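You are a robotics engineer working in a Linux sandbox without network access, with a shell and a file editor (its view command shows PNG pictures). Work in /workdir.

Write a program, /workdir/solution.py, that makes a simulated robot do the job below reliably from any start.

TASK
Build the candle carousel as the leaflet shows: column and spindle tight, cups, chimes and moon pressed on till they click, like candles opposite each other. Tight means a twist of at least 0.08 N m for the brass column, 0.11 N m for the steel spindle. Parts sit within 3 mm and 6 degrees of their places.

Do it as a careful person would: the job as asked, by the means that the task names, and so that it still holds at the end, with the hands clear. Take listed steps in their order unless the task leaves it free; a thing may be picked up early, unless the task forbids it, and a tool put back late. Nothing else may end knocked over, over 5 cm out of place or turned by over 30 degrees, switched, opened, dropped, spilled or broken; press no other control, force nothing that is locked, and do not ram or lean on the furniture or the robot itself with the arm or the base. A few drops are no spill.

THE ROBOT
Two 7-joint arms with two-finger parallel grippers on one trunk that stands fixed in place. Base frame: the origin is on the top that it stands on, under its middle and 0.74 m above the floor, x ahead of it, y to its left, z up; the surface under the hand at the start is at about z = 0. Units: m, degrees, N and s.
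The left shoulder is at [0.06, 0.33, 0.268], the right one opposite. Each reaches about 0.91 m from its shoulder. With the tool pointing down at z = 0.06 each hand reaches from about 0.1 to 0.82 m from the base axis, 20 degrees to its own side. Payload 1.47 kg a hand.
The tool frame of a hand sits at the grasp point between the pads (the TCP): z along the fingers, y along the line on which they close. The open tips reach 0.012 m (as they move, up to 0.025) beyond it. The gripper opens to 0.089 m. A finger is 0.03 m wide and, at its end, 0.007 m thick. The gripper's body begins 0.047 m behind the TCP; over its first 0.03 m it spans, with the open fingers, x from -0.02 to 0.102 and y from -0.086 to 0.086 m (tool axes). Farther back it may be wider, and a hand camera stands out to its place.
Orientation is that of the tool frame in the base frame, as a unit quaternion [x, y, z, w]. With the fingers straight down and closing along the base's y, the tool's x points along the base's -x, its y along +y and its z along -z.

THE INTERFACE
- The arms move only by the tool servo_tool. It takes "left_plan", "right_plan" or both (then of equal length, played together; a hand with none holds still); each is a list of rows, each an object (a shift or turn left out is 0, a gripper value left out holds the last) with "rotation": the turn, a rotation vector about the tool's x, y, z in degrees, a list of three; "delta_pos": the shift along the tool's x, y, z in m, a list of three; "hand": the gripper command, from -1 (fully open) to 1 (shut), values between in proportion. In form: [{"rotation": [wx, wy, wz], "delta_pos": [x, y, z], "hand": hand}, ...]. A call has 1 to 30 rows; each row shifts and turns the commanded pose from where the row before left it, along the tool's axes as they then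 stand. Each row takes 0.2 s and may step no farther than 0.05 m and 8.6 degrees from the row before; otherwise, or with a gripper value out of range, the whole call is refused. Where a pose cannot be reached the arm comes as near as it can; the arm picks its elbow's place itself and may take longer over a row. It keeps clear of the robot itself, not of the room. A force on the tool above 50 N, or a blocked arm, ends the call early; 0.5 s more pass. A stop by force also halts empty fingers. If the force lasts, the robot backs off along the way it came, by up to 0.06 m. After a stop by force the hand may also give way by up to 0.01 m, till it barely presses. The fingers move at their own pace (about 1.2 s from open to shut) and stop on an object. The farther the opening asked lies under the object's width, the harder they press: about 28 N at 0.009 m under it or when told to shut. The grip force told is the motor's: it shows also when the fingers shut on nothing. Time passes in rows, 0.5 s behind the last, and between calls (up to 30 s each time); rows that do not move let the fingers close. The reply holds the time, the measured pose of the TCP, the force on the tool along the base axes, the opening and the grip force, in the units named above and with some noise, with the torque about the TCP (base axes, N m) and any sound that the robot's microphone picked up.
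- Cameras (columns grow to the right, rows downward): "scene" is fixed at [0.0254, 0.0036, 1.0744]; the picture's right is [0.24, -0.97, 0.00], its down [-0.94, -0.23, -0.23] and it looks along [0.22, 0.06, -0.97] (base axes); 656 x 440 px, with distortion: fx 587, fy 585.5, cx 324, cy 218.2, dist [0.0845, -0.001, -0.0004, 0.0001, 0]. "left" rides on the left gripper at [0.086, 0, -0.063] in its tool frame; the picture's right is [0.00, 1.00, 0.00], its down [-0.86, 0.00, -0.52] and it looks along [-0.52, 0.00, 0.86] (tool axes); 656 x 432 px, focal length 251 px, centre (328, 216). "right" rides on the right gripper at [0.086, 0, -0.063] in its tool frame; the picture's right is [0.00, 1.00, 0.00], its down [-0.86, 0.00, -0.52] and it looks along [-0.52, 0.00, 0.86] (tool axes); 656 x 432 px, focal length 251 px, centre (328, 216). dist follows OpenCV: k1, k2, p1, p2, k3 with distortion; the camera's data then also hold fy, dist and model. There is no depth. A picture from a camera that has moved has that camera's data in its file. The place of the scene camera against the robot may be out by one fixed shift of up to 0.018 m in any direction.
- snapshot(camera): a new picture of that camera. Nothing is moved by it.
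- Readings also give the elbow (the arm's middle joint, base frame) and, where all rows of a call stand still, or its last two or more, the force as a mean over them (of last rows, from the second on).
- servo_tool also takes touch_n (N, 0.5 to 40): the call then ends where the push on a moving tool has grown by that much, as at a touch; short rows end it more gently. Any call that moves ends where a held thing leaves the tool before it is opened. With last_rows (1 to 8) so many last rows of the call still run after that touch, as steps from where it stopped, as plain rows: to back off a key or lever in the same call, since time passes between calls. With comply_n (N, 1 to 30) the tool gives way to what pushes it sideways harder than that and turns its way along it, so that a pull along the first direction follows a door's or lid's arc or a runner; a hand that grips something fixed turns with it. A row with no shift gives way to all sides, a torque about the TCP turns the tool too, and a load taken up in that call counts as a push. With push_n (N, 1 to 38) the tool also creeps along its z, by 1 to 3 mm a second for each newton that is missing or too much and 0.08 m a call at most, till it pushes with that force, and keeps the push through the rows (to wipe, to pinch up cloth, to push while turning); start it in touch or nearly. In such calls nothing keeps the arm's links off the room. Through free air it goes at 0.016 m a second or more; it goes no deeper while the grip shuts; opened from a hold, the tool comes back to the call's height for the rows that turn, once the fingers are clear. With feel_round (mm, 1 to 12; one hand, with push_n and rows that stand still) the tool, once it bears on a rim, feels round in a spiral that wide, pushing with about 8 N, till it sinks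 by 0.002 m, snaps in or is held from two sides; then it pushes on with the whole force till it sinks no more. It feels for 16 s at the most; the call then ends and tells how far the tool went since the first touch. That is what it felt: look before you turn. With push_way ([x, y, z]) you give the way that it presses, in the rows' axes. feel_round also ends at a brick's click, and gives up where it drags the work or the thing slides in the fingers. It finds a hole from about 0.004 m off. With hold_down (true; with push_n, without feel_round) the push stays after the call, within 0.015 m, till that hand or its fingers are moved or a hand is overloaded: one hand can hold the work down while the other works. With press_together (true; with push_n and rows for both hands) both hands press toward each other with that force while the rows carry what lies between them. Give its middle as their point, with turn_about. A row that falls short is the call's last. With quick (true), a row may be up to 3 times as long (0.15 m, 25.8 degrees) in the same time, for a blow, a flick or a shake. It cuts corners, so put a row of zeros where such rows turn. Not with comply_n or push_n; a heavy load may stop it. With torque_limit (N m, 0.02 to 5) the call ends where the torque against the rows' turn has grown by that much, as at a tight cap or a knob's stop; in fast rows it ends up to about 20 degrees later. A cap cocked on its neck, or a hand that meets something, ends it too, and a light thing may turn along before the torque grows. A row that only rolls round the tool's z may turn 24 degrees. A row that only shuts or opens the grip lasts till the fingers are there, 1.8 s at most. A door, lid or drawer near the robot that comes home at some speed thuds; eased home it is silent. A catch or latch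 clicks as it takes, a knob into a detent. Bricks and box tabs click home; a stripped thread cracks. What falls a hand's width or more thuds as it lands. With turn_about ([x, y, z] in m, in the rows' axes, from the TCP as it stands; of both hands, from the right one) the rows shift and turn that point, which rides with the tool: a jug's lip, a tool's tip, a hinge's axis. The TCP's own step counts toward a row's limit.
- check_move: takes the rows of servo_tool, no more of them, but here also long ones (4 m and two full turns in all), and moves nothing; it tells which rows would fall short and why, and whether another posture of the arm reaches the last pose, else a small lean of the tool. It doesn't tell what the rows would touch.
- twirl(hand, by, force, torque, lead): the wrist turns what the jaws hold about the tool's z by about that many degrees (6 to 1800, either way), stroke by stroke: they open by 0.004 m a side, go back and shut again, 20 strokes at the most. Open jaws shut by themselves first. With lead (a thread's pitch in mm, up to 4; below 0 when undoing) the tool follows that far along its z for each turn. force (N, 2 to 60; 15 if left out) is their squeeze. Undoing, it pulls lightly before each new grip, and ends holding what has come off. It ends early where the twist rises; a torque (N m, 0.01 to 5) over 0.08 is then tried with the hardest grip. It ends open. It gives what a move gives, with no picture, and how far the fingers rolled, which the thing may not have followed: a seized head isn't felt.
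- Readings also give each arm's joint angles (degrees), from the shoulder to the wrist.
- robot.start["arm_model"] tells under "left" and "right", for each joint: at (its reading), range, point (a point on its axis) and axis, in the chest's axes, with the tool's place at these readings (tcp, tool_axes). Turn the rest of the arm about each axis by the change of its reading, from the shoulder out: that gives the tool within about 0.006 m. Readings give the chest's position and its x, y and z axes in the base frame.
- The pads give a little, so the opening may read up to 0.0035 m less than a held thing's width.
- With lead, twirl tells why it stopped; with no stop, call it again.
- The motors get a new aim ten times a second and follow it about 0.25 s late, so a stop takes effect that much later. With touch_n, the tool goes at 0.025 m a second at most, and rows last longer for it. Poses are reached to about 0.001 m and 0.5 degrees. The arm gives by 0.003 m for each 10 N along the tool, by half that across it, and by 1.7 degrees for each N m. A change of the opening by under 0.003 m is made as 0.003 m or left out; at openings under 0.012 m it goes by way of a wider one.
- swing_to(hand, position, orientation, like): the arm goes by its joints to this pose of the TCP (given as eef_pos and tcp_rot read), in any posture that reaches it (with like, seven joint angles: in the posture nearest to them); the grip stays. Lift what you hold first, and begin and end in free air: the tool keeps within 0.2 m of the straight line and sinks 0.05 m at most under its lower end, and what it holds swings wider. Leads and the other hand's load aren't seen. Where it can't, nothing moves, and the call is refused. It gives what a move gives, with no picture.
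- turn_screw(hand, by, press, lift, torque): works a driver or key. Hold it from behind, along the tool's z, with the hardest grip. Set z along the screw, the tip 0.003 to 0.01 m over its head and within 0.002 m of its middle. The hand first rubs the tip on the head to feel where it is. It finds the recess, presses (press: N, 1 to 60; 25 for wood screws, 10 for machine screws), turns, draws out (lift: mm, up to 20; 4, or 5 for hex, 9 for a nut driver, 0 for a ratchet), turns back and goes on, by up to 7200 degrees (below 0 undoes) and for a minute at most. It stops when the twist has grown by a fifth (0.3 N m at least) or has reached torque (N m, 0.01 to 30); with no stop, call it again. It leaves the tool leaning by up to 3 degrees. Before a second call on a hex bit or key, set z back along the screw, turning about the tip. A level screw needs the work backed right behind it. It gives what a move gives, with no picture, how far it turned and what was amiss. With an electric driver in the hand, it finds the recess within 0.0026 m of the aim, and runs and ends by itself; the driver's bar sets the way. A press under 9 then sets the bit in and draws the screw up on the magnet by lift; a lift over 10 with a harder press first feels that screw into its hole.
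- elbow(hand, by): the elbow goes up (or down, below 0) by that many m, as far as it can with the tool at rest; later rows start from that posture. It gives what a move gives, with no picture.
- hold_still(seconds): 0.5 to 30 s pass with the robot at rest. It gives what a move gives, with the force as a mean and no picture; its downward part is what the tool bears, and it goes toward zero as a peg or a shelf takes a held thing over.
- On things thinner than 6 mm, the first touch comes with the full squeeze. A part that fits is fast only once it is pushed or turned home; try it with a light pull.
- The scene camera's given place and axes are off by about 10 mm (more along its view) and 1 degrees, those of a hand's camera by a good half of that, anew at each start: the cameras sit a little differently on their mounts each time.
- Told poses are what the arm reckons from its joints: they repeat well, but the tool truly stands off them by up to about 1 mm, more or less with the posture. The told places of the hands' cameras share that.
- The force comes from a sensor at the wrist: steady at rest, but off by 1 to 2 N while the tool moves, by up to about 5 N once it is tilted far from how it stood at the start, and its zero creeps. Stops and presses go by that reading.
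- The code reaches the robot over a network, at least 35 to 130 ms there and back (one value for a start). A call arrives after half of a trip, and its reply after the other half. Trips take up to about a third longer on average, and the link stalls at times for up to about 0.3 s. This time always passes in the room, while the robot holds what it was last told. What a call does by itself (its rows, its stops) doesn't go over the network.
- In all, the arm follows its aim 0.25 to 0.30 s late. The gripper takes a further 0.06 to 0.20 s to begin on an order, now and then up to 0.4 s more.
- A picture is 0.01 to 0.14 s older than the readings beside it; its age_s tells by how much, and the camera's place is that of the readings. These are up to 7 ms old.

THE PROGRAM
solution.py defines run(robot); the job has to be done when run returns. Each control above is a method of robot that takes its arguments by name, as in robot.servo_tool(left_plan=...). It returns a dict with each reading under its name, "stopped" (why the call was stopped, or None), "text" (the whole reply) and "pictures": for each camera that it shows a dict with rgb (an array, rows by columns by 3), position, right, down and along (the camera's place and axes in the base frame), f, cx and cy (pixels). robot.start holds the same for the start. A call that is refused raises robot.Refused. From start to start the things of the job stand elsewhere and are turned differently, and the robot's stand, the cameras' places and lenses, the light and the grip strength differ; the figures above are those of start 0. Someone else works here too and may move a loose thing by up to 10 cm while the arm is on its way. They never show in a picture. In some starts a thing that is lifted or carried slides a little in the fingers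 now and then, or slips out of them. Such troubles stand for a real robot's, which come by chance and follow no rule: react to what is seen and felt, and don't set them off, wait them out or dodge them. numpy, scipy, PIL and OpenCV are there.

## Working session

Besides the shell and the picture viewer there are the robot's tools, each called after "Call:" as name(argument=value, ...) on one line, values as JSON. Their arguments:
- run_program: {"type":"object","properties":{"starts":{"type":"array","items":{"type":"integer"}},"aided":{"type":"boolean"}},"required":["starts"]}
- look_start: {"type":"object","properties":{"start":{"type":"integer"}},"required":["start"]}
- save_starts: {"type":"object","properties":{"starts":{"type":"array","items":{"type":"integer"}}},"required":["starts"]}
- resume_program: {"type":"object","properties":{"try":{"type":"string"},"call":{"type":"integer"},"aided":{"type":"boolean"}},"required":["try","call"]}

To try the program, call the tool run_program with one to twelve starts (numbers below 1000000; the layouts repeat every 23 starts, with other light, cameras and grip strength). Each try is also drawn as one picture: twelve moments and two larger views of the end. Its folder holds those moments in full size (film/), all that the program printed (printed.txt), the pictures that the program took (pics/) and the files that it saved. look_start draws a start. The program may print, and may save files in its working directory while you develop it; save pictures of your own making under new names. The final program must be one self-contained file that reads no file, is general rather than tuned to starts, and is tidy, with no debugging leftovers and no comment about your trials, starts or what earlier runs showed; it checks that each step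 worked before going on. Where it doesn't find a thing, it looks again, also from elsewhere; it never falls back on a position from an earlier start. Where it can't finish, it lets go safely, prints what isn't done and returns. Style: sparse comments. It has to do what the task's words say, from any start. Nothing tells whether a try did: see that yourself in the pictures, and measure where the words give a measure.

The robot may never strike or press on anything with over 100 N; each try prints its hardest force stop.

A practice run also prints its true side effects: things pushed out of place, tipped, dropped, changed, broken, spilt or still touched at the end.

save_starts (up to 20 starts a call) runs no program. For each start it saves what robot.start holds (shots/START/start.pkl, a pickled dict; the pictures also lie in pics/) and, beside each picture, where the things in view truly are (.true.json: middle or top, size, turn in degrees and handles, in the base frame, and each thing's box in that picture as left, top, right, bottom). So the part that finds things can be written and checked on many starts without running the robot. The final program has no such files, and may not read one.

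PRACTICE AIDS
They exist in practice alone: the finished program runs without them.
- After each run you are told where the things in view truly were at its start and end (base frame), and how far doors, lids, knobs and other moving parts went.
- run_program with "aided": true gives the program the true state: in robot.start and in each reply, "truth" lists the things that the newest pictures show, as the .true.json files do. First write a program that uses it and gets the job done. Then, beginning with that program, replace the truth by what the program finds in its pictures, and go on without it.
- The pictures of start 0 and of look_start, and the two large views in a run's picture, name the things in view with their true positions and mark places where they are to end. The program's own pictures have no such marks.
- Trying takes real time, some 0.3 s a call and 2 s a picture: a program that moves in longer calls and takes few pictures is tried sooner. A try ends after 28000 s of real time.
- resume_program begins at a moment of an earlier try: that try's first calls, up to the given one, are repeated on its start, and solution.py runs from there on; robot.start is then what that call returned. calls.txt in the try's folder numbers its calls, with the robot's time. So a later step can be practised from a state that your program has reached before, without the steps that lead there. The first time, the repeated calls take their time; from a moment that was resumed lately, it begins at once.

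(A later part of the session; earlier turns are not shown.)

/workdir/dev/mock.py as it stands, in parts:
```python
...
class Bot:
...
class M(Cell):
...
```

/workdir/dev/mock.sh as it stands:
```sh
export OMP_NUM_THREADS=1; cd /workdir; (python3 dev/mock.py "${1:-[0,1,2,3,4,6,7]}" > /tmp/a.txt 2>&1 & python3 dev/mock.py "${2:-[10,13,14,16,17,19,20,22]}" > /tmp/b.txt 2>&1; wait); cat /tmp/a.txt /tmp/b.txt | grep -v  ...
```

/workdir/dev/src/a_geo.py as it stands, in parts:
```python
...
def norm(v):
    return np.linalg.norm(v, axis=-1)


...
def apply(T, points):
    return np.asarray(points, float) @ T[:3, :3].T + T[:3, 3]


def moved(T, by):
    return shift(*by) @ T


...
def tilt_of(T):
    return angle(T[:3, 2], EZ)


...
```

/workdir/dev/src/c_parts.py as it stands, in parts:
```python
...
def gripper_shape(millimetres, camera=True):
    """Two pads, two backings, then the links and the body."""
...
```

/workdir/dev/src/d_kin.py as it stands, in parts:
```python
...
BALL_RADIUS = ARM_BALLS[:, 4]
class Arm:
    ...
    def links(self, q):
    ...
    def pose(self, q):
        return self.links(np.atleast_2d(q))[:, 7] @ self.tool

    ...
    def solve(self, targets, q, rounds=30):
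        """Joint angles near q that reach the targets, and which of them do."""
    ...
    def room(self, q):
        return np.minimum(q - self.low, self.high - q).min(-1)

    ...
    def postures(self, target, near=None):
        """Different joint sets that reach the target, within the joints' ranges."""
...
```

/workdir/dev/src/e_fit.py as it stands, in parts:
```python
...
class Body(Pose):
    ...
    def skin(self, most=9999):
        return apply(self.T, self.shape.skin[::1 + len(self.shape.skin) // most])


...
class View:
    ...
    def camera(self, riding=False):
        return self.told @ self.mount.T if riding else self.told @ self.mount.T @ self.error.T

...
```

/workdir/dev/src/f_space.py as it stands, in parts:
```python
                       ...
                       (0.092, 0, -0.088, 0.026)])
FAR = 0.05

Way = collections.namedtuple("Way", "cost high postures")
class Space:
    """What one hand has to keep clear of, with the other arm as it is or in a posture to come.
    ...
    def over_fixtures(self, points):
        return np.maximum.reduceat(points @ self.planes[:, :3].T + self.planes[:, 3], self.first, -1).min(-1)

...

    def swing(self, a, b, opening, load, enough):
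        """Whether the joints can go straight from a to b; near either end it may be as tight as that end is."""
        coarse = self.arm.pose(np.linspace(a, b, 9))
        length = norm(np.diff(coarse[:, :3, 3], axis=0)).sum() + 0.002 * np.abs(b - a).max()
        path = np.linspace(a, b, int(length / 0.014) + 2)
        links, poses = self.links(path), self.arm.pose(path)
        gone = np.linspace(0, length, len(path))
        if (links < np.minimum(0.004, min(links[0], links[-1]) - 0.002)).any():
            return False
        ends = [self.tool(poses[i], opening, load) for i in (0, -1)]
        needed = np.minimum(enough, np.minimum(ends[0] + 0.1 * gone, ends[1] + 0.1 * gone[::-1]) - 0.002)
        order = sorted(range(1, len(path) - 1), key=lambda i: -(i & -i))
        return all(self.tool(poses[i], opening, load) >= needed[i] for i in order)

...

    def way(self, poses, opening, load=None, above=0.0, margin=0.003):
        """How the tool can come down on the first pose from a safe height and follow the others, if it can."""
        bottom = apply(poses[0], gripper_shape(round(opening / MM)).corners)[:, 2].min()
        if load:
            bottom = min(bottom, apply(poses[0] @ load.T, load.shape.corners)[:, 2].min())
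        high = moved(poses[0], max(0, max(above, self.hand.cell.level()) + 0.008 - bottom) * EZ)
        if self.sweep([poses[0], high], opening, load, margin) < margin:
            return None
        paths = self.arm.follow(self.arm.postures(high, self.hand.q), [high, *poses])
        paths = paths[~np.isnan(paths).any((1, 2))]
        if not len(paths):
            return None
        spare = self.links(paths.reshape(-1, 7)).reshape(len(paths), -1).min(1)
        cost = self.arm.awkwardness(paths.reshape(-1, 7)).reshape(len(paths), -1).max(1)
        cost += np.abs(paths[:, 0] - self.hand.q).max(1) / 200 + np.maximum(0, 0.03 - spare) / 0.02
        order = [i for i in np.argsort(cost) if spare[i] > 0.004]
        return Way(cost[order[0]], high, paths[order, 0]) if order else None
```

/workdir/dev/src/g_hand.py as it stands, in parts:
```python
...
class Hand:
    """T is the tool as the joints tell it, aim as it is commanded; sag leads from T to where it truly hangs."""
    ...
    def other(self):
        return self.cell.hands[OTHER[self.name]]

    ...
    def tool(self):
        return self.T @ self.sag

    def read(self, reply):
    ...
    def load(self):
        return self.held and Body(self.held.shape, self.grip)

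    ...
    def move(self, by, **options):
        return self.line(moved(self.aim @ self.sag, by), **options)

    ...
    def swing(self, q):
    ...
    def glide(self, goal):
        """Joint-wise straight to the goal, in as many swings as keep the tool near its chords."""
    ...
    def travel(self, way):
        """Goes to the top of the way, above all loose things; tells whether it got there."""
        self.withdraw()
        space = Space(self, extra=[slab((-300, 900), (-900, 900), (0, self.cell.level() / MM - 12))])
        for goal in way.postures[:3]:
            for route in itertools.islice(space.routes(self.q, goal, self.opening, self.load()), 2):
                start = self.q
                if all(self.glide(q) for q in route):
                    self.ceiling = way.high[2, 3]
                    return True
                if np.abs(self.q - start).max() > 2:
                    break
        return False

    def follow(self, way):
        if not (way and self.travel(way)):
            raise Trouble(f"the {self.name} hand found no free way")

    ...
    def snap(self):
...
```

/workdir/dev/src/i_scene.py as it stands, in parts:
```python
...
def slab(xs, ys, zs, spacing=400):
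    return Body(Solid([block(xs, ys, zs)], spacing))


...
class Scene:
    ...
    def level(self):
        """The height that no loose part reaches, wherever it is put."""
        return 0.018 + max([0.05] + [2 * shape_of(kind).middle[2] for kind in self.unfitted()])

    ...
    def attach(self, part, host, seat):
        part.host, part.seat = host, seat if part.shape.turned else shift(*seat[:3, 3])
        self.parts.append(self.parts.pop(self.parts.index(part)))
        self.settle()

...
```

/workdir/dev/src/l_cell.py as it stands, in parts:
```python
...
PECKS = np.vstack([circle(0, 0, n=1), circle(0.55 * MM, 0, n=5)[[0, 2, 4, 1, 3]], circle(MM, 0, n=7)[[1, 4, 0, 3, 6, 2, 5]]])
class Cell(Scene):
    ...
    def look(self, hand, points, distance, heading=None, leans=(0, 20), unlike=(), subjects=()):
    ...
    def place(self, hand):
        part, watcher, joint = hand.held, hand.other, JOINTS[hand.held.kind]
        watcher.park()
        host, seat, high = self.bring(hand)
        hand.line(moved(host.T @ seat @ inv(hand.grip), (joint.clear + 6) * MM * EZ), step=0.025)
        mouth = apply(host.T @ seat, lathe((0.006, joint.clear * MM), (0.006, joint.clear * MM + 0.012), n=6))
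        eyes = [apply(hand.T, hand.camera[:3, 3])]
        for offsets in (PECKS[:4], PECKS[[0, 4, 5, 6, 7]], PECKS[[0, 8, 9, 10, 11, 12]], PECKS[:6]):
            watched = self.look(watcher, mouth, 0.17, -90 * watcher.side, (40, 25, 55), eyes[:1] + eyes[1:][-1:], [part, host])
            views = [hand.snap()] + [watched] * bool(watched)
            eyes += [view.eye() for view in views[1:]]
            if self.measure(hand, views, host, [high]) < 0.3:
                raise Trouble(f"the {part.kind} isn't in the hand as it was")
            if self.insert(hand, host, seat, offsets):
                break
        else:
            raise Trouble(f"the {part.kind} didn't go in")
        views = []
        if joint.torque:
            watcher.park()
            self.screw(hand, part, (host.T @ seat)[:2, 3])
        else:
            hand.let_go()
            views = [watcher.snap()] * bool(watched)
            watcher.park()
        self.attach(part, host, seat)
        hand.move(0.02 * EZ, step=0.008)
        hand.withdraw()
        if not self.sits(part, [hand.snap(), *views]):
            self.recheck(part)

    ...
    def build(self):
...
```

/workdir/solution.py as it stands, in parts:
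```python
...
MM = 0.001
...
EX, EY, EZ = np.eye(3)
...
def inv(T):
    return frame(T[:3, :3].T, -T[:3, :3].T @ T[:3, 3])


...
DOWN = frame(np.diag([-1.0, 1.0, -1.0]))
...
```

```bash
cd /workdir; cat > dev/mdbg.py <<'E'
import sys
K=sys.argv[1]; sys.argv=['x','[]']
exec(open('/workdir/dev/mock.py').read())
class Stop(Exception): pass
_t=Hand.travel
def travel(h,way):
    r=_t(h,way)
    if not r:
        space = Space(h, extra=[slab((-300, 900), (-900, 900), (0, h.cell.level() / MM - 12))])
        print('travel failed',h.name,'q',h.q.round(),'T',h.T[:3,3],'tilt',tilt_of(h.T@inv(DOWN)).round(),'level',h.cell.level(),'held',h.held and h.held.kind,'other',h.other.T[:3,3],h.other.q.round())
        print(' links %.3f tool %.3f'%(space.links(h.q[None])[0],space.tool(h.T,h.opening,h.load())))
        for g in way.postures[:3]: print(' goal',g.round(),way.high[:3,3],'links %.3f tool %.3f'%(space.links(g[None])[0],space.tool(h.arm.pose(g)[0],h.opening,h.load())))
        T=h.T
        for by in [0.07 * EZ, 0.16 * EZ, 0.28 * EZ, -0.1 * T[:3, 2], np.array((0, 0.15 * h.side, 0.1))]:
            p=h.arm.follow(h.q[None],[T,moved(T,by)])[0]
            print('  exit',by,p[-1].round(), '' if np.isnan(p).any() else (space.swing(h.q,p[-1],h.opening,h.load(),0.014), space.links(p).min().round(3), min(space.tool(x,h.opening,h.load()) for x in h.arm.pose(p)).round(3)))
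        c.nf+=1
        if c.nf>=3: raise Stop
    else: c.nf=0
    return r
Hand.travel=travel
_p=Hand.park
def park(h,busy=None):
    try: _p(h,busy)
    except Trouble:
        print('PARK FAIL',h.name,h.q.round(),h.T[:3,3],busy,'other',h.other.T[:3,3]); raise Stop
Hand.park=park
for k in eval(K):
    c=M(Bot(k)); c.k=k; c.nf=0
    try: c.build()
    except Stop: pass
    except Trouble as e: print(e)
    print(k,' '.join(c.out))
E
export OMP_NUM_THREADS=1; (python3 dev/mdbg.py "[4,16]" > /tmp/a.txt 2>&1 & python3 dev/mdbg.py "[3,0]" > /tmp/b.txt 2>&1; wait); cat /tmp/a.txt /tmp/b.txt | cut -c1-230
```

```text
travel failed right q [ 72. -42. -11. 172. -66.  29. -94.] T [ 0.24 -0.05  0.17] tilt 40.0 level 0.1173 held None other [0.34 0.   0.05] [ 31.  11.  18. 137.  -6.  33. -32.]
 links 0.042 tool 0.016
 goal [ -4. -49.   4. 144.   3.  85. 148.] [ 0.3  -0.32  0.3 ] links 0.050 tool 0.025
 goal [-11. -49.   9. 144.   7.  85. 144.] [ 0.3  -0.32  0.3 ] links 0.050 tool 0.025
 goal [-17. -50.  13. 144.  10.  86. 140.] [ 0.3  -0.32  0.3 ] links 0.050 tool 0.025
  exit [0.   0.   0.07] [  79.  -52.  -11.  166.  -51.   44. -109.] (False, np.float64(0.042), np.float64(0.006))
  exit [0.   0.   0.16] [  83.  -55.   -8.  154.  -42.   58. -118.] (False, np.float64(0.042), np.float64(-0.004))
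  exit [0.   0.   0.28] [  85.  -50.   -6.  133.  -36.   72. -126.] (False, np.float64(0.042), np.float64(-0.004))
  exit [-0.06 -0.03  0.08] [  87.  -67.   -2.  171.  -41.   58. -108.] (False, np.float64(0.04), np.float64(0.016))
  exit [ 0.   -0.15  0.1 ] [  75. -106.  -13.  176.  -40.   80. -139.] 
travel failed right q [ 72. -42. -11. 172. -66.  29. -94.] T [ 0.24 -0.05  0.17] tilt 40.0 level 0.1173 held None other [0.34 0.   0.05] [ 31.  11.  18. 137.  -6.  33. -32.]
 links 0.042 tool 0.016
 goal [   9.  -49.   -4.  144.   -3.   85. -144.] [ 0.3  -0.32  0.3 ] links 0.050 tool 0.025
 goal [  15.  -49.   -9.  144.   -7.   85. -140.] [ 0.3  -0.32  0.3 ] links 0.050 tool 0.025
 goal [  22.  -50.  -13.  144.  -10.   86. -136.] [ 0.3  -0.32  0.3 ] links 0.050 tool 0.025
  exit [0.   0.   0.07] [  79.  -52.  -11.  166.  -51.   44. -109.] (False, np.float64(0.042), np.float64(0.006))
  exit [0.   0.   0.16] [  83.  -55.   -8.  154.  -42.   58. -118.] (False, np.float64(0.042), np.float64(-0.004))
  exit [0.   0.   0.28] [  85.  -50.   -6.  133.  -36.   72. -126.] (False, np.float64(0.042), np.float64(-0.004))
  exit [-0.06 -0.03  0.08] [  87.  -67.   -2.  171.  -41.   58. -108.] (False, np.float64(0.04), np.float64(0.016))
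  exit [ 0.   -0.15  0.1 ] [  75. -106.  -13.  176.  -40.   80. -139.] 
travel failed right q [ 72. -42. -11. 172. -66.  29. -94.] T [ 0.24 -0.05  0.17] tilt 40.0 level 0.1173 held None other [0.34 0.   0.05] [ 31.  11.  18. 137.  -6.  33. -32.]
 links 0.042 tool 0.016
 goal [ -4. -49.   4. 144.   3.  85.  88.] [ 0.3  -0.32  0.3 ] links 0.050 tool 0.025
 goal [-11. -49.   9. 144.   7.  85.  84.] [ 0.3  -0.32  0.3 ] links 0.050 tool 0.025
 goal [  2. -48.  -0. 144.  -0.  85.  92.] [ 0.3  -0.32  0.3 ] links 0.050 tool 0.025
  exit [0.   0.   0.07] [  79.  -52.  -11.  166.  -51.   44. -109.] (False, np.float64(0.042), np.float64(0.006))
  exit [0.   0.   0.16] [  83.  -55.   -8.  154.  -42.   58. -118.] (False, np.float64(0.042), np.float64(-0.004))
  exit [0.   0.   0.28] [  85.  -50.   -6.  133.  -36.   72. -126.] (False, np.float64(0.042), np.float64(-0.004))
  exit [-0.06 -0.03  0.08] [  87.  -67.   -2.  171.  -41.   58. -108.] (False, np.float64(0.04), np.float64(0.016))
  exit [ 0.   -0.15  0.1 ] [  75. -106.  -13.  176.  -40.   80. -139.] 
4 survey[9, 8] col/l roll298 bar/r3 spi/l roll293 chi/r chi/r cup/l cup/l
travel failed left q [ -4. -49.   4. 144.   3.  85. 148.] T [0.3  0.32 0.3 ] tilt 0.0 level 0.1173 held None other [0.35 0.09 0.15] [ 55.  13.   0. 115.  -0.  52.  67.]
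 links 0.050 tool 0.025
 goal [ 85. -55.  -6. 175. -70.  61. -72.] [0.26 0.1  0.21] links 0.046 tool 0.016
 goal [102. -58. -20. 174. -77.  75. -68.] [0.26 0.1  0.21] links 0.046 tool 0.016
 goal [ 80. -55.  -2. 175. -67.  58. -73.] [0.26 0.1  0.21] links 0.046 tool 0.016
  exit [0.   0.   0.07] [ -5. -45.   4. 131.   3.  95. 148.] (True, np.float64(0.05), np.float64(0.025))
  exit [0.   0.   0.16] [ -5. -38.   4. 111.   2. 107. 149.] (True, np.float64(0.05), np.float64(0.025))
  exit [0.   0.   0.28] [ -5. -23.   4.  75.   2. 127. 150.] (True, np.float64(0.05), np.float64(0.025))
  exit [-0.   0.   0.1] [ -5. -43.   4. 124.   3.  99. 148.] (True, np.float64(0.05), np.float64(0.025))
  exit [0.   0.15 0.1 ] [ -9. -38. -13. 120.  -8.  97. 130.] (True, np.float64(0.05), np.float64(0.025))
travel failed left q [ -4. -49.   4. 144.   3.  85. 148.] T [0.3  0.32 0.3 ] tilt 0.0 level 0.1173 held None other [0.35 0.09 0.15] [ 55.  13.   0. 115.  -0.  52.  67.]
 links 0.050 tool 0.025
 goal [ 37. -54.  35. 168. 160. -16.  59.] [0.27 0.13 0.21] links 0.027 tool 0.015
 goal [  23.  -60.   19.  169. -153.  -16.  -11.] [0.27 0.13 0.21] links 0.016 tool 0.015
 goal [ 43. -52.  38. 170. 146. -17.  78.] [0.27 0.13 0.21] links 0.008 tool 0.015
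  exit [0.   0.   0.07] [ -5. -45.   4. 131.   3.  95. 148.] (True, np.float64(0.05), np.float64(0.025))
  exit [0.   0.   0.16] [ -5. -38.   4. 111.   2. 107. 149.] (True, np.float64(0.05), np.float64(0.025))
  exit [0.   0.   0.28] [ -5. -23.   4.  75.   2. 127. 150.] (True, np.float64(0.05), np.float64(0.025))
  exit [-0.   0.   0.1] [ -5. -43.   4. 124.   3.  99. 148.] (True, np.float64(0.05), np.float64(0.025))
  exit [0.   0.15 0.1 ] [ -9. -38. -13. 120.  -8.  97. 130.] (True, np.float64(0.05), np.float64(0.025))
PARK FAIL left [ -4.  -1.   0.  86.   0.  95. 146.] [0.52 0.36 0.42] None other [0.26 0.28 0.17]
16 survey[9, 8] col/l roll299 bar/r0
travel failed right q [  77.  -35.  -18.  168. -126.   19.  -55.] T [ 0.22 -0.    0.17] tilt 55.0 level 0.1173 held None other [0.29 0.07 0.12] [ 36. -15.  13. 151.   5.  44. 145.]
 links 0.047 tool 0.012
 goal [ -4. -49.   4. 144.   3.  85. 148.] [ 0.3  -0.32  0.3 ] links 0.050 tool 0.025
 goal [-11. -49.   9. 144.   7.  85. 144.] [ 0.3  -0.32  0.3 ] links 0.050 tool 0.025
 goal [-17. -50.  13. 144.  10.  86. 140.] [ 0.3  -0.32  0.3 ] links 0.050 tool 0.025
  exit [0.   0.   0.07] [ 60. -47.  -6. 171. -83.   8. -97.] (False, np.float64(0.047), np.float64(0.007))
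  exit [0.   0.   0.16] [  78.  -59.  -11.  165.  -55.   29. -124.] (False, np.float64(0.047), np.float64(-0.007))
  exit [0.   0.   0.28] [  86.  -58.   -9.  146.  -43.   46. -135.] (False, np.float64(0.047), np.float64(-0.007))
  exit [-0.05 -0.06  0.06] [nan nan nan nan nan nan nan] 
  exit [ 0.   -0.15  0.1 ] [   6.  -68.   -7.  169. -135.  -48.  -70.] 
travel failed right q [  77.  -35.  -18.  168. -126.   19.  -55.] T [ 0.22 -0.    0.17] tilt 55.0 level 0.1173 held None other [0.29 0.07 0.12] [ 36. -15.  13. 151.   5.  44. 145.]
 links 0.047 tool 0.012
 goal [   9.  -49.   -4.  144.   -3.   85. -143.] [ 0.3  -0.32  0.3 ] links 0.050 tool 0.025
 goal [  16.  -49.   -9.  144.   -7.   85. -140.] [ 0.3  -0.32  0.3 ] links 0.050 tool 0.025
 goal [   2.  -48.   -0.  144.    0.   85. -148.] [ 0.3  -0.32  0.3 ] links 0.050 tool 0.025
  exit [0.   0.   0.07] [ 60. -47.  -6. 171. -83.   8. -97.] (False, np.float64(0.047), np.float64(0.007))
  exit [0.   0.   0.16] [  78.  -59.  -11.  165.  -55.   29. -124.] (False, np.float64(0.047), np.float64(-0.007))
  exit [0.   0.   0.28] [  86.  -58.   -9.  146.  -43.   46. -135.] (False, np.float64(0.047), np.float64(-0.007))
  exit [-0.05 -0.06  0.06] [nan nan nan nan nan nan nan] 
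  exit [ 0.   -0.15  0.1 ] [   6.  -68.   -7.  169. -135.  -48.  -70.] 
travel failed right q [  77.  -35.  -18.  168. -126.   19.  -55.] T [ 0.22 -0.    0.17] tilt 55.0 level 0.1173 held None other [0.29 0.07 0.12] [ 36. -15.  13. 151.   5.  44. 145.]
 links 0.047 tool 0.012
 goal [ -4. -49.   4. 144.   3.  85.  88.] [ 0.3  -0.32  0.3 ] links 0.050 tool 0.025
 goal [-11. -49.   9. 144.   7.  85.  84.] [ 0.3  -0.32  0.3 ] links 0.050 tool 0.025
 goal [  2. -48.  -0. 144.  -0.  85.  92.] [ 0.3  -0.32  0.3 ] links 0.050 tool 0.025
  exit [0.   0.   0.07] [ 60. -47.  -6. 171. -83.   8. -97.] (False, np.float64(0.047), np.float64(0.007))
  exit [0.   0.   0.16] [  78.  -59.  -11.  165.  -55.   29. -124.] (False, np.float64(0.047), np.float64(-0.007))
  exit [0.   0.   0.28] [  86.  -58.   -9.  146.  -43.   46. -135.] (False, np.float64(0.047), np.float64(-0.007))
  exit [-0.05 -0.06  0.06] [nan nan nan nan nan nan nan] 
  exit [ 0.   -0.15  0.1 ] [   6.  -68.   -7.  169. -135.  -48.  -70.] 
3 survey[9, 8] col/l roll300 bar/r0 spi/l roll298 chi/r chi/r cup/l cup/l cup/l cup/l pur/l pur/l whi/l whi/l
travel failed right q [ -4.  -0.  -0.  86.   0.  95. 146.] T [ 0.52 -0.36  0.42] tilt 0.0 level 0.068 held None other [0.3  0.32 0.3 ] [ -4. -49.   4. 144.   3.  85. 148.]
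 links 0.050 tool 0.025
 goal [151. -37. -29. 166. -26.  83. -90.] [ 0.04 -0.19  0.12] links 0.030 tool 0.025
 goal [151. -38. -30. 166. -27.  83. -89.] [ 0.04 -0.19  0.12] links 0.030 tool 0.025
 goal [144. -36. -23. 166. -24.  81. -93.] [ 0.04 -0.19  0.12] links 0.035 tool 0.025
  exit [0.   0.   0.07] [ -4.   7.  -0.  65.   0. 109. 146.] (True, np.float64(0.05), np.float64(0.025))
  exit [0.   0.   0.16] [nan nan nan nan nan nan nan] 
  exit [0.   0.   0.28] [nan nan nan nan nan nan nan] 
  exit [ 0.  -0.   0.1] [ -4.  13.  -0.  51.   0. 117. 146.] (True, np.float64(0.05), np.float64(0.025))
  exit [ 0.   -0.15  0.1 ] [nan nan nan nan nan nan nan] 
vane: the right hand found no free way; trying again
travel failed right q [ -4.  -0.  -0.  86.   0.  95. 146.] T [ 0.52 -0.36  0.42] tilt 0.0 level 0.068 held None other [0.3  0.32 0.3 ] [ -4. -49.   4. 144.   3.  85. 148.]
 links 0.050 tool 0.025
 goal [151. -37. -29. 166. -26.  83. -90.] [ 0.04 -0.19  0.12] links 0.030 tool 0.025
 goal [151. -38. -30. 166. -27.  83. -89.] [ 0.04 -0.19  0.12] links 0.030 tool 0.025
 goal [144. -36. -23. 166. -24.  81. -93.] [ 0.04 -0.19  0.12] links 0.035 tool 0.025
  exit [0.   0.   0.07] [ -4.   7.  -0.  65.   0. 109. 146.] (True, np.float64(0.05), np.float64(0.025))
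  exit [0.   0.   0.16] [nan nan nan nan nan nan nan] 
  exit [0.   0.   0.28] [nan nan nan nan nan nan nan] 
  exit [ 0.  -0.   0.1] [ -4.  13.  -0.  51.   0. 117. 146.] (True, np.float64(0.05), np.float64(0.025))
  exit [ 0.   -0.15  0.1 ] [nan nan nan nan nan nan nan] 
vane: the right hand found no free way; trying again
travel failed right q [ -4.  -0.  -0.  86.   0.  95. 146.] T [ 0.52 -0.36  0.42] tilt 0.0 level 0.068 held None other [0.3  0.32 0.3 ] [ -4. -49.   4. 144.   3.  85. 148.]
 links 0.050 tool 0.025
 goal [151. -37. -29. 166. -26.  83. -90.] [ 0.04 -0.19  0.12] links 0.030 tool 0.025
 goal [151. -38. -30. 166. -27.  83. -89.] [ 0.04 -0.19  0.12] links 0.030 tool 0.025
 goal [144. -36. -23. 166. -24.  81. -93.] [ 0.04 -0.19  0.12] links 0.035 tool 0.025
  exit [0.   0.   0.07] [ -4.   7.  -0.  65.   0. 109. 146.] (True, np.float64(0.05), np.float64(0.025))
  exit [0.   0.   0.16] [nan nan nan nan nan nan nan] 
  exit [0.   0.   0.28] [nan nan nan nan nan nan nan] 
  exit [ 0.  -0.   0.1] [ -4.  13.  -0.  51.   0. 117. 146.] (True, np.float64(0.05), np.float64(0.025))
  exit [ 0.   -0.15  0.1 ] [nan nan nan nan nan nan nan] 
vane: the right hand found no free way; trying again
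vane: the vane had to be laid out in the open first; trying again
travel failed right q [ -4.  -0.  -0.  86.   0.  95. 146.] T [ 0.52 -0.36  0.42] tilt 0.0 level 0.068 held None other [0.3  0.32 0.3 ] [ -4. -49.   4. 144.   3.  85. 148.]
 links 0.050 tool 0.025
 goal [151. -37. -29. 166. -26.  83. -90.] [ 0.04 -0.19  0.12] links 0.030 tool 0.025
 goal [151. -38. -30. 166. -27.  83. -89.] [ 0.04 -0.19  0.12] links 0.030 tool 0.025
 goal [144. -36. -23. 166. -24.  81. -93.] [ 0.04 -0.19  0.12] links 0.035 tool 0.025
  exit [0.   0.   0.07] [ -4.   7.  -0.  65.   0. 109. 146.] (True, np.float64(0.05), np.float64(0.025))
  exit [0.   0.   0.16] [nan nan nan nan nan nan nan] 
  exit [0.   0.   0.28] [nan nan nan nan nan nan nan] 
  exit [ 0.  -0.   0.1] [ -4.  13.  -0.  51.   0. 117. 146.] (True, np.float64(0.05), np.float64(0.025))
  exit [ 0.   -0.15  0.1 ] [nan nan nan nan nan nan nan] 
vane: the right hand found no free way; trying again
travel failed right q [ -4.  -0.  -0.  86.   0.  95. 146.] T [ 0.52 -0.36  0.42] tilt 0.0 level 0.068 held None other [0.3  0.32 0.3 ] [ -4. -49.   4. 144.   3.  85. 148.]
 links 0.050 tool 0.025
 goal [151. -37. -29. 166. -26.  83. -90.] [ 0.04 -0.19  0.12] links 0.030 tool 0.025
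 goal [151. -38. -30. 166. -27.  83. -89.] [ 0.04 -0.19  0.12] links 0.030 tool 0.025
 goal [144. -36. -23. 166. -24.  81. -93.] [ 0.04 -0.19  0.12] links 0.035 tool 0.025
  exit [0.   0.   0.07] [ -4.   7.  -0.  65.   0. 109. 146.] (True, np.float64(0.05), np.float64(0.025))
  exit [0.   0.   0.16] [nan nan nan nan nan nan nan] 
  exit [0.   0.   0.28] [nan nan nan nan nan nan nan] 
  exit [ 0.  -0.   0.1] [ -4.  13.  -0.  51.   0. 117. 146.] (True, np.float64(0.05), np.float64(0.025))
  exit [ 0.   -0.15  0.1 ] [nan nan nan nan nan nan nan] 
vane: the right hand found no free way; trying again
travel failed left q [ -4. -49.   4. 144.   3.  85. 148.] T [0.3  0.32 0.3 ] tilt 0.0 level 0.068 held None other [0.28 0.08 0.23] [54. 22.  0. 88. 14. 97. 26.]
 links 0.050 tool 0.025
 goal [134. -33. -41. 132. -50. 103. -46.] [0.24 0.06 0.29] links 0.015 tool 0.015
 goal [126. -29. -35. 132. -47. 100. -49.] [0.24 0.06 0.29] links 0.012 tool 0.015
 goal [110. -25. -23. 133. -43.  94. -53.] [0.24 0.06 0.29] links 0.007 tool 0.015
  exit [0.   0.   0.07] [ -5. -45.   4. 130.   3.  95. 148.] (True, np.float64(0.05), np.float64(0.025))
  exit [0.   0.   0.16] [ -5. -38.   4. 111.   2. 107. 149.] (True, np.float64(0.05), np.float64(0.025))
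  exit [0.   0.   0.28] [ -5. -22.   4.  75.   2. 127. 150.] (True, np.float64(0.05), np.float64(0.025))
  exit [-0.   0.   0.1] [ -5. -43.   4. 124.   3.  99. 148.] (True, np.float64(0.05), np.float64(0.025))
  exit [0.   0.15 0.1 ] [ -9. -38. -13. 120.  -8.  97. 130.] (True, np.float64(0.05), np.float64(0.025))
travel failed right q [ -4.  -0.  -0.  86.   0.  95. 146.] T [ 0.52 -0.36  0.42] tilt 0.0 level 0.068 held None other [0.3  0.32 0.3 ] [ -4. -49.   4. 144.   3.  85. 148.]
 links 0.050 tool 0.025
 goal [151. -37. -29. 166. -26.  83. -90.] [ 0.04 -0.19  0.12] links 0.030 tool 0.025
 goal [151. -38. -30. 166. -27.  83. -89.] [ 0.04 -0.19  0.12] links 0.030 tool 0.025
 goal [144. -36. -23. 166. -24.  81. -93.] [ 0.04 -0.19  0.12] links 0.035 tool 0.025
  exit [0.   0.   0.07] [ -4.   7.  -0.  65.   0. 109. 146.] (True, np.float64(0.05), np.float64(0.025))
  exit [0.   0.   0.16] [nan nan nan nan nan nan nan] 
  exit [0.   0.   0.28] [nan nan nan nan nan nan nan] 
  exit [ 0.  -0.   0.1] [ -4.  13.  -0.  51.   0. 117. 146.] (True, np.float64(0.05), np.float64(0.025))
  exit [ 0.   -0.15  0.1 ] [nan nan nan nan nan nan nan] 
vane: the right hand found no free way; trying again
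travel failed left q [ -4. -49.   4. 144.   3.  85. 148.] T [0.3  0.32 0.3 ] tilt 0.0 level 0.068 held None other [0.25 0.06 0.23] [63. 16. -0. 96.  1. 95.  1.]
 links 0.050 tool 0.025
 goal [108. -36.   2. 140. 140. -73.  91.] [0.16 0.11 0.34] links 0.028 tool 0.019
 goal [116. -36.  -3. 141. 137. -75.  95.] [0.16 0.11 0.34] links 0.029 tool 0.019
 goal [ 93. -36.  10. 139. 146. -68.  83.] [0.16 0.11 0.34] links 0.028 tool 0.019
  exit [0.   0.   0.07] [ -5. -45.   4. 130.   3.  95. 148.] (True, np.float64(0.05), np.float64(0.025))
  exit [0.   0.   0.16] [ -5. -38.   4. 111.   2. 107. 149.] (True, np.float64(0.05), np.float64(0.02))
  exit [0.   0.   0.28] [ -5. -22.   4.  75.   2. 127. 150.] (True, np.float64(0.05), np.float64(0.02))
  exit [-0.   0.   0.1] [ -5. -43.   4. 124.   3.  99. 148.] (True, np.float64(0.05), np.float64(0.02))
  exit [0.   0.15 0.1 ] [ -9. -38. -13. 120.  -8.  97. 130.] (True, np.float64(0.05), np.float64(0.025))
travel failed left q [ -4. -49.   4. 144.   3.  85. 148.] T [0.3  0.32 0.3 ] tilt 0.0 level 0.068 held None other [0.25 0.06 0.23] [63. 16. -0. 96.  1. 95.  1.]
 links 0.050 tool 0.025
 goal [111. -34.  21. 155. 135. -73. 118.] [0.13 0.12 0.31] links 0.050 tool 0.025
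 goal [ 99. -37.  28. 154. 138. -68. 112.] [0.13 0.12 0.31] links 0.050 tool 0.025
 goal [ 86. -41.  36. 153. 144. -63. 103.] [0.13 0.12 0.31] links 0.050 tool 0.025
  exit [0.   0.   0.07] [ -5. -45.   4. 130.   3.  95. 148.] (True, np.float64(0.05), np.float64(0.025))
  exit [0.   0.   0.16] [ -5. -38.   4. 111.   2. 107. 149.] (True, np.float64(0.05), np.float64(0.02))
  exit [0.   0.   0.28] [ -5. -22.   4.  75.   2. 127. 150.] (True, np.float64(0.05), np.float64(0.02))
  exit [-0.   0.   0.1] [ -5. -43.   4. 124.   3.  99. 148.] (True, np.float64(0.05), np.float64(0.02))
  exit [0.   0.15 0.1 ] [ -9. -38. -13. 120.  -8.  97. 130.] (True, np.float64(0.05), np.float64(0.025))
travel failed left q [   1.  -53.  -20.  161. -138.  -68.  -99.] T [0.2  0.19 0.31] tilt 55.0 level 0.068 held None other [0.25 0.06 0.21] [63. 16. -0. 98.  1. 93.  1.]
 links 0.024 tool 0.015
 goal [ -4. -49.   4. 144.   3.  85. 148.] [0.3  0.32 0.3 ] links 0.050 tool 0.025
 goal [-11. -49.   9. 144.   7.  85. 144.] [0.3  0.32 0.3 ] links 0.050 tool 0.025
 goal [-17. -50.  13. 143.  10.  86. 140.] [0.3  0.32 0.3 ] links 0.050 tool 0.025
  exit [0.   0.   0.07] [  -0.  -52.  -14.  149. -135.  -76.  -89.] (False, np.float64(0.024), np.float64(-0.01))
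  exit [0.   0.   0.16] [  -1.  -47.  -10.  130. -133.  -85.  -78.] (False, np.float64(0.024), np.float64(-0.012))
  exit [0.   0.   0.28] [nan nan nan nan nan nan nan] 
  exit [-0.03  0.08  0.06] [  -3.  -53.  -30.  148. -148.  -84.  -96.] (False, np.float64(0.018), np.float64(0.015))
  exit [0.   0.15 0.1 ] [nan nan nan nan nan nan nan] 
travel failed left q [   1.  -53.  -20.  161. -138.  -68.  -99.] T [0.2  0.19 0.31] tilt 55.0 level 0.068 held None other [0.25 0.06 0.21] [63. 16. -0. 98.  1. 93.  1.]
 links 0.024 tool 0.015
 goal [   2.  -48.    0.  144.    0.   85. -148.] [0.3  0.32 0.3 ] links 0.050 tool 0.025
 goal [   9.  -49.   -4.  144.   -3.   85. -144.] [0.3  0.32 0.3 ] links 0.050 tool 0.025
 goal [  -4.  -49.    4.  144.    3.   85. -152.] [0.3  0.32 0.3 ] links 0.050 tool 0.025
  exit [0.   0.   0.07] [  -0.  -52.  -14.  149. -135.  -76.  -89.] (False, np.float64(0.024), np.float64(-0.01))
  exit [0.   0.   0.16] [  -1.  -47.  -10.  130. -133.  -85.  -78.] (False, np.float64(0.024), np.float64(-0.012))
  exit [0.   0.   0.28] [nan nan nan nan nan nan nan] 
  exit [-0.03  0.08  0.06] [  -3.  -53.  -30.  148. -148.  -84.  -96.] (False, np.float64(0.018), np.float64(0.015))
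  exit [0.   0.15 0.1 ] [nan nan nan nan nan nan nan] 
travel failed left q [   1.  -53.  -20.  161. -138.  -68.  -99.] T [0.2  0.19 0.31] tilt 55.0 level 0.068 held None other [0.25 0.06 0.21] [63. 16. -0. 98.  1. 93.  1.]
 links 0.024 tool 0.015
 goal [ -4. -49.   4. 144.   3.  85.  88.] [0.3  0.32 0.3 ] links 0.050 tool 0.025
 goal [-11. -49.   9. 144.   7.  85.  84.] [0.3  0.32 0.3 ] links 0.050 tool 0.025
 goal [  2. -48.  -0. 144.   0.  85.  92.] [0.3  0.32 0.3 ] links 0.050 tool 0.025
  exit [0.   0.   0.07] [  -0.  -52.  -14.  149. -135.  -76.  -89.] (False, np.float64(0.024), np.float64(-0.01))
  exit [0.   0.   0.16] [  -1.  -47.  -10.  130. -133.  -85.  -78.] (False, np.float64(0.024), np.float64(-0.012))
  exit [0.   0.   0.28] [nan nan nan nan nan nan nan] 
  exit [-0.03  0.08  0.06] [  -3.  -53.  -30.  148. -148.  -84.  -96.] (False, np.float64(0.018), np.float64(0.015))
  exit [0.   0.15 0.1 ] [nan nan nan nan nan nan nan] 
0 survey[9, 8] col/l roll289 bar/r0 spi/l roll281 chi/r chi/r cup/l cup/l cup/l cup/l pur/l pur/l whi/l whi/l hub/r van/r1 DOWN(tilt 90) HO[ 38 -21  13] van/l0 van/r0(-0.2) van/r1(-0.2)
```

```bash
cd /workdir; python3 - <<'E'
import re
p='dev/src/f_space.py'; s=open(p).read()
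a=s.index('    def swing(self, a, b'); b=s.index('    def way(self')
s=s[:a]+'''    def at_least(self, poses, opening, load):
        """A quick lower bound on the tool's room in many poses."""
        pieces = gripper_shape(round(opening / MM)).pieces + ([load.skin()] if load else [])
        centres = np.array([(piece.min(0) + piece.max(0)) / 2 for piece in pieces])
        radii = np.array([norm(piece - centre).max() for piece, centre in zip(pieces, centres)])
        balls = centres @ poses[:, :3, :3].transpose(0, 2, 1) + poses[:, None, :3, 3]
        gaps = np.minimum(self.tree.query(balls, distance_upper_bound=0.14)[0], self.over_fixtures(balls))
        gaps = np.minimum(gaps, (norm(balls[:, :, None] - self.balls) - BALL_RADIUS).min(2))
        return (gaps - radii).min(1) - 0.012

    def swing(self, a, b, opening, load):
        """Whether the joints can go straight from a to b; near either end it may be as tight as that end is."""
        coarse = self.arm.pose(np.linspace(a, b, 9))
        length = norm(np.diff(coarse[:, :3, 3], axis=0)).sum() + 0.002 * np.abs(b - a).max()
        path = np.linspace(a, b, int(length / 0.014) + 2)
        links, poses = self.links(path), self.arm.pose(path)
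        if (links < np.minimum(0.004, min(links[0], links[-1]) - 0.002)).any():
            return False
        gone, bound = np.linspace(0, length, len(path)), self.at_least(poses, opening, load)
        ends = [ROOMY if bound[i] > ROOMY else self.tool(poses[i], opening, load) for i in (0, -1)]
        needed = np.minimum(ROOMY, np.minimum(ends[0] + 0.1 * gone, ends[1] + 0.1 * gone[::-1]) - 0.002)
        return all(self.tool(poses[i], opening, load) >= needed[i] for i in np.argsort(bound) if bound[i] < needed[i])

    def route(self, goals, opening, load):
        """Postures that lead to one of the goals: trees grow from both ends until they meet."""
        rng, arm = self.hand.cell.rng, self.arm

        def free(a, b):
            return self.swing(a, b, opening, load)

        def sprout(q, first):
            T = arm.pose(q)[0]
            by = (0.07 * EZ, -0.08 * T[:3, 2], 0.16 * EZ)[first] if first < 3 else rng.normal((0, 0, 0.03), 0.06)
            new, reached = arm.solve(moved(T, by), q[None])
            if not reached[0] or first > 2 and rng.random() < 0.5:
                home = (0, -40, 0, 125, 0, 80, q[6]) - q
                new = q[None] + rng.random() * (0.6 * home + rng.normal(size=7) * (35, 20, 25, 25, 40, 30, 70))
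            if arm.room(new[0]) > 5 and self.links(new)[0] > 0.006 and self.tool(arm.pose(new)[0], opening, load) > ROOMY:
                return new[0] if free(q, new[0]) else None
            return None

        def shortened(route):
            ahead = next(i for i in range(len(route) - 1, 0, -1) if i == 1 or free(route[0], route[i]))
            return [route[ahead]] + (shortened(route[ahead:]) if ahead < len(route) - 1 else [])

        for goal in goals:
            if free(self.hand.q, goal):
                return [goal]
        trees = [[self.hand.q]], [[goal] for goal in goals]
        for number in range(500):
            mine, theirs = trees[number % 2], trees[1 - number % 2]
            branch = mine[0 if number < 6 else rng.integers(len(mine))]
            if (new := sprout(branch[-1], number // 2)) is not None:
                mine.append([*branch, new])
                for other in sorted(theirs, key=lambda other: norm(other[-1] - new))[:3]:
                    if free(new, other[-1]):
                        route = [*branch, new, *other[::-1]]
                        return shortened(route[::-1] if number % 2 else route)
        return None

'''+s[b:]
s=s.replace("FAR = 0.05\n","FAR, ROOMY = 0.05, 0.014\n")
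open(p,'w').write(s)
p='dev/src/g_hand.py'; s=open(p).read()
a=s.index('        for goal in way.postures[:3]:'); b=s.index('    def follow(self')
s=s[:a]+'''        goals = list(way.postures)
        for _ in range(3):
            route = space.route(goals[:3], self.opening, self.load())
            if route and all(self.glide(q) for q in route):
                self.ceiling = way.high[2, 3]
                return True
            goals = goals[3:]
            if not route and not goals:
                break
            goals = goals or list(way.postures)
        return False

'''+s[b:]
open(p,'w').write(s)
p='dev/src/l_cell.py'; s=open(p).read()
old=s[s.index("        eyes = [apply(hand.T, hand.camera[:3, 3])]"):s.index("            views = [hand.snap()] + [watched]")]
new='''        eyes, watched = [apply(hand.T, hand.camera[:3, 3])], None
        for number, offsets in enumerate((PECKS[:4], PECKS[[0, 4, 5, 6, 7]], PECKS[[0, 8, 9, 10, 11, 12]], PECKS[:6])):
            if number or host.kind == "hub":
                watched = self.look(watcher, mouth, 0.17, -90 * watcher.side, (40, 25, 55), eyes[:1] + eyes[1:][-1:], [part, host])
'''
s=s.replace(old,new)
old=s[s.index("            views = [watcher.snap()] * bool(watched)\n"):s.index("        hand.move(0.02 * EZ, step=0.008)")]
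new='''            views = [watcher.snap()] if watched else []
        self.attach(part, host, seat)
        watcher.park()
'''
s=s.replace(old,new)
open(p,'w').write(s)
E
bash dev/mock.sh "[0,3,4]" "[16,19]"
```

```text
      1 vane: the vane had to be laid out in the open first; trying again
      1 0 bar/r0 .. hub/r HO[ 38 -21  13] van/l0 van/r0 van/r1(-0.2) van/r0(-0.2) DOWN(tilt 90) HO[ 30 -21  13] van/l0(-0.2) HO[ 37 -22  12] moo/l | t 1055 calls 680 cpu 25
      1 vane: the vane had to be laid out in the open first; trying again
      6 vane: the vane lies where it can't be grasped; trying again
      1 3 bar/r0 .. hub/r van/r3 van/r1 van/r1(-0.2) van/r1(-0.2) DOWN(tilt 90) | t 919 calls 596 cpu 33
      1 4 bar/r3 .. hub/r van/r0 HO[38 -1 13] van/l0 van/r1(-0.2) van/r1(-0.2) van/r1(-0.2) HO[ 37 -22  12] moo/l | t 950 calls 639 cpu 21
      7 spindle: the left hand found no way aside; trying again
      1 16 bar/r0 | t 199 calls 108 cpu 5
      1 vane: the vane can't be fitted in this grip; trying again
      6 vane: the vane had to be laid out in the open first; trying again
      1 19 bar/r3 .. hub/r van/r0 van/r0 van/r0(-0.2) van/r0(-0.2) HO[ 39 -21  25] DOWN(tilt 0) DOWN(tilt 0) DOWN(tilt 0) DOWN(tilt 0) DOWN(tilt 0) DOWN(tilt 0) DOWN(tilt 0) DOWN(tilt 0) | t 1172 calls 784 cpu 42
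```

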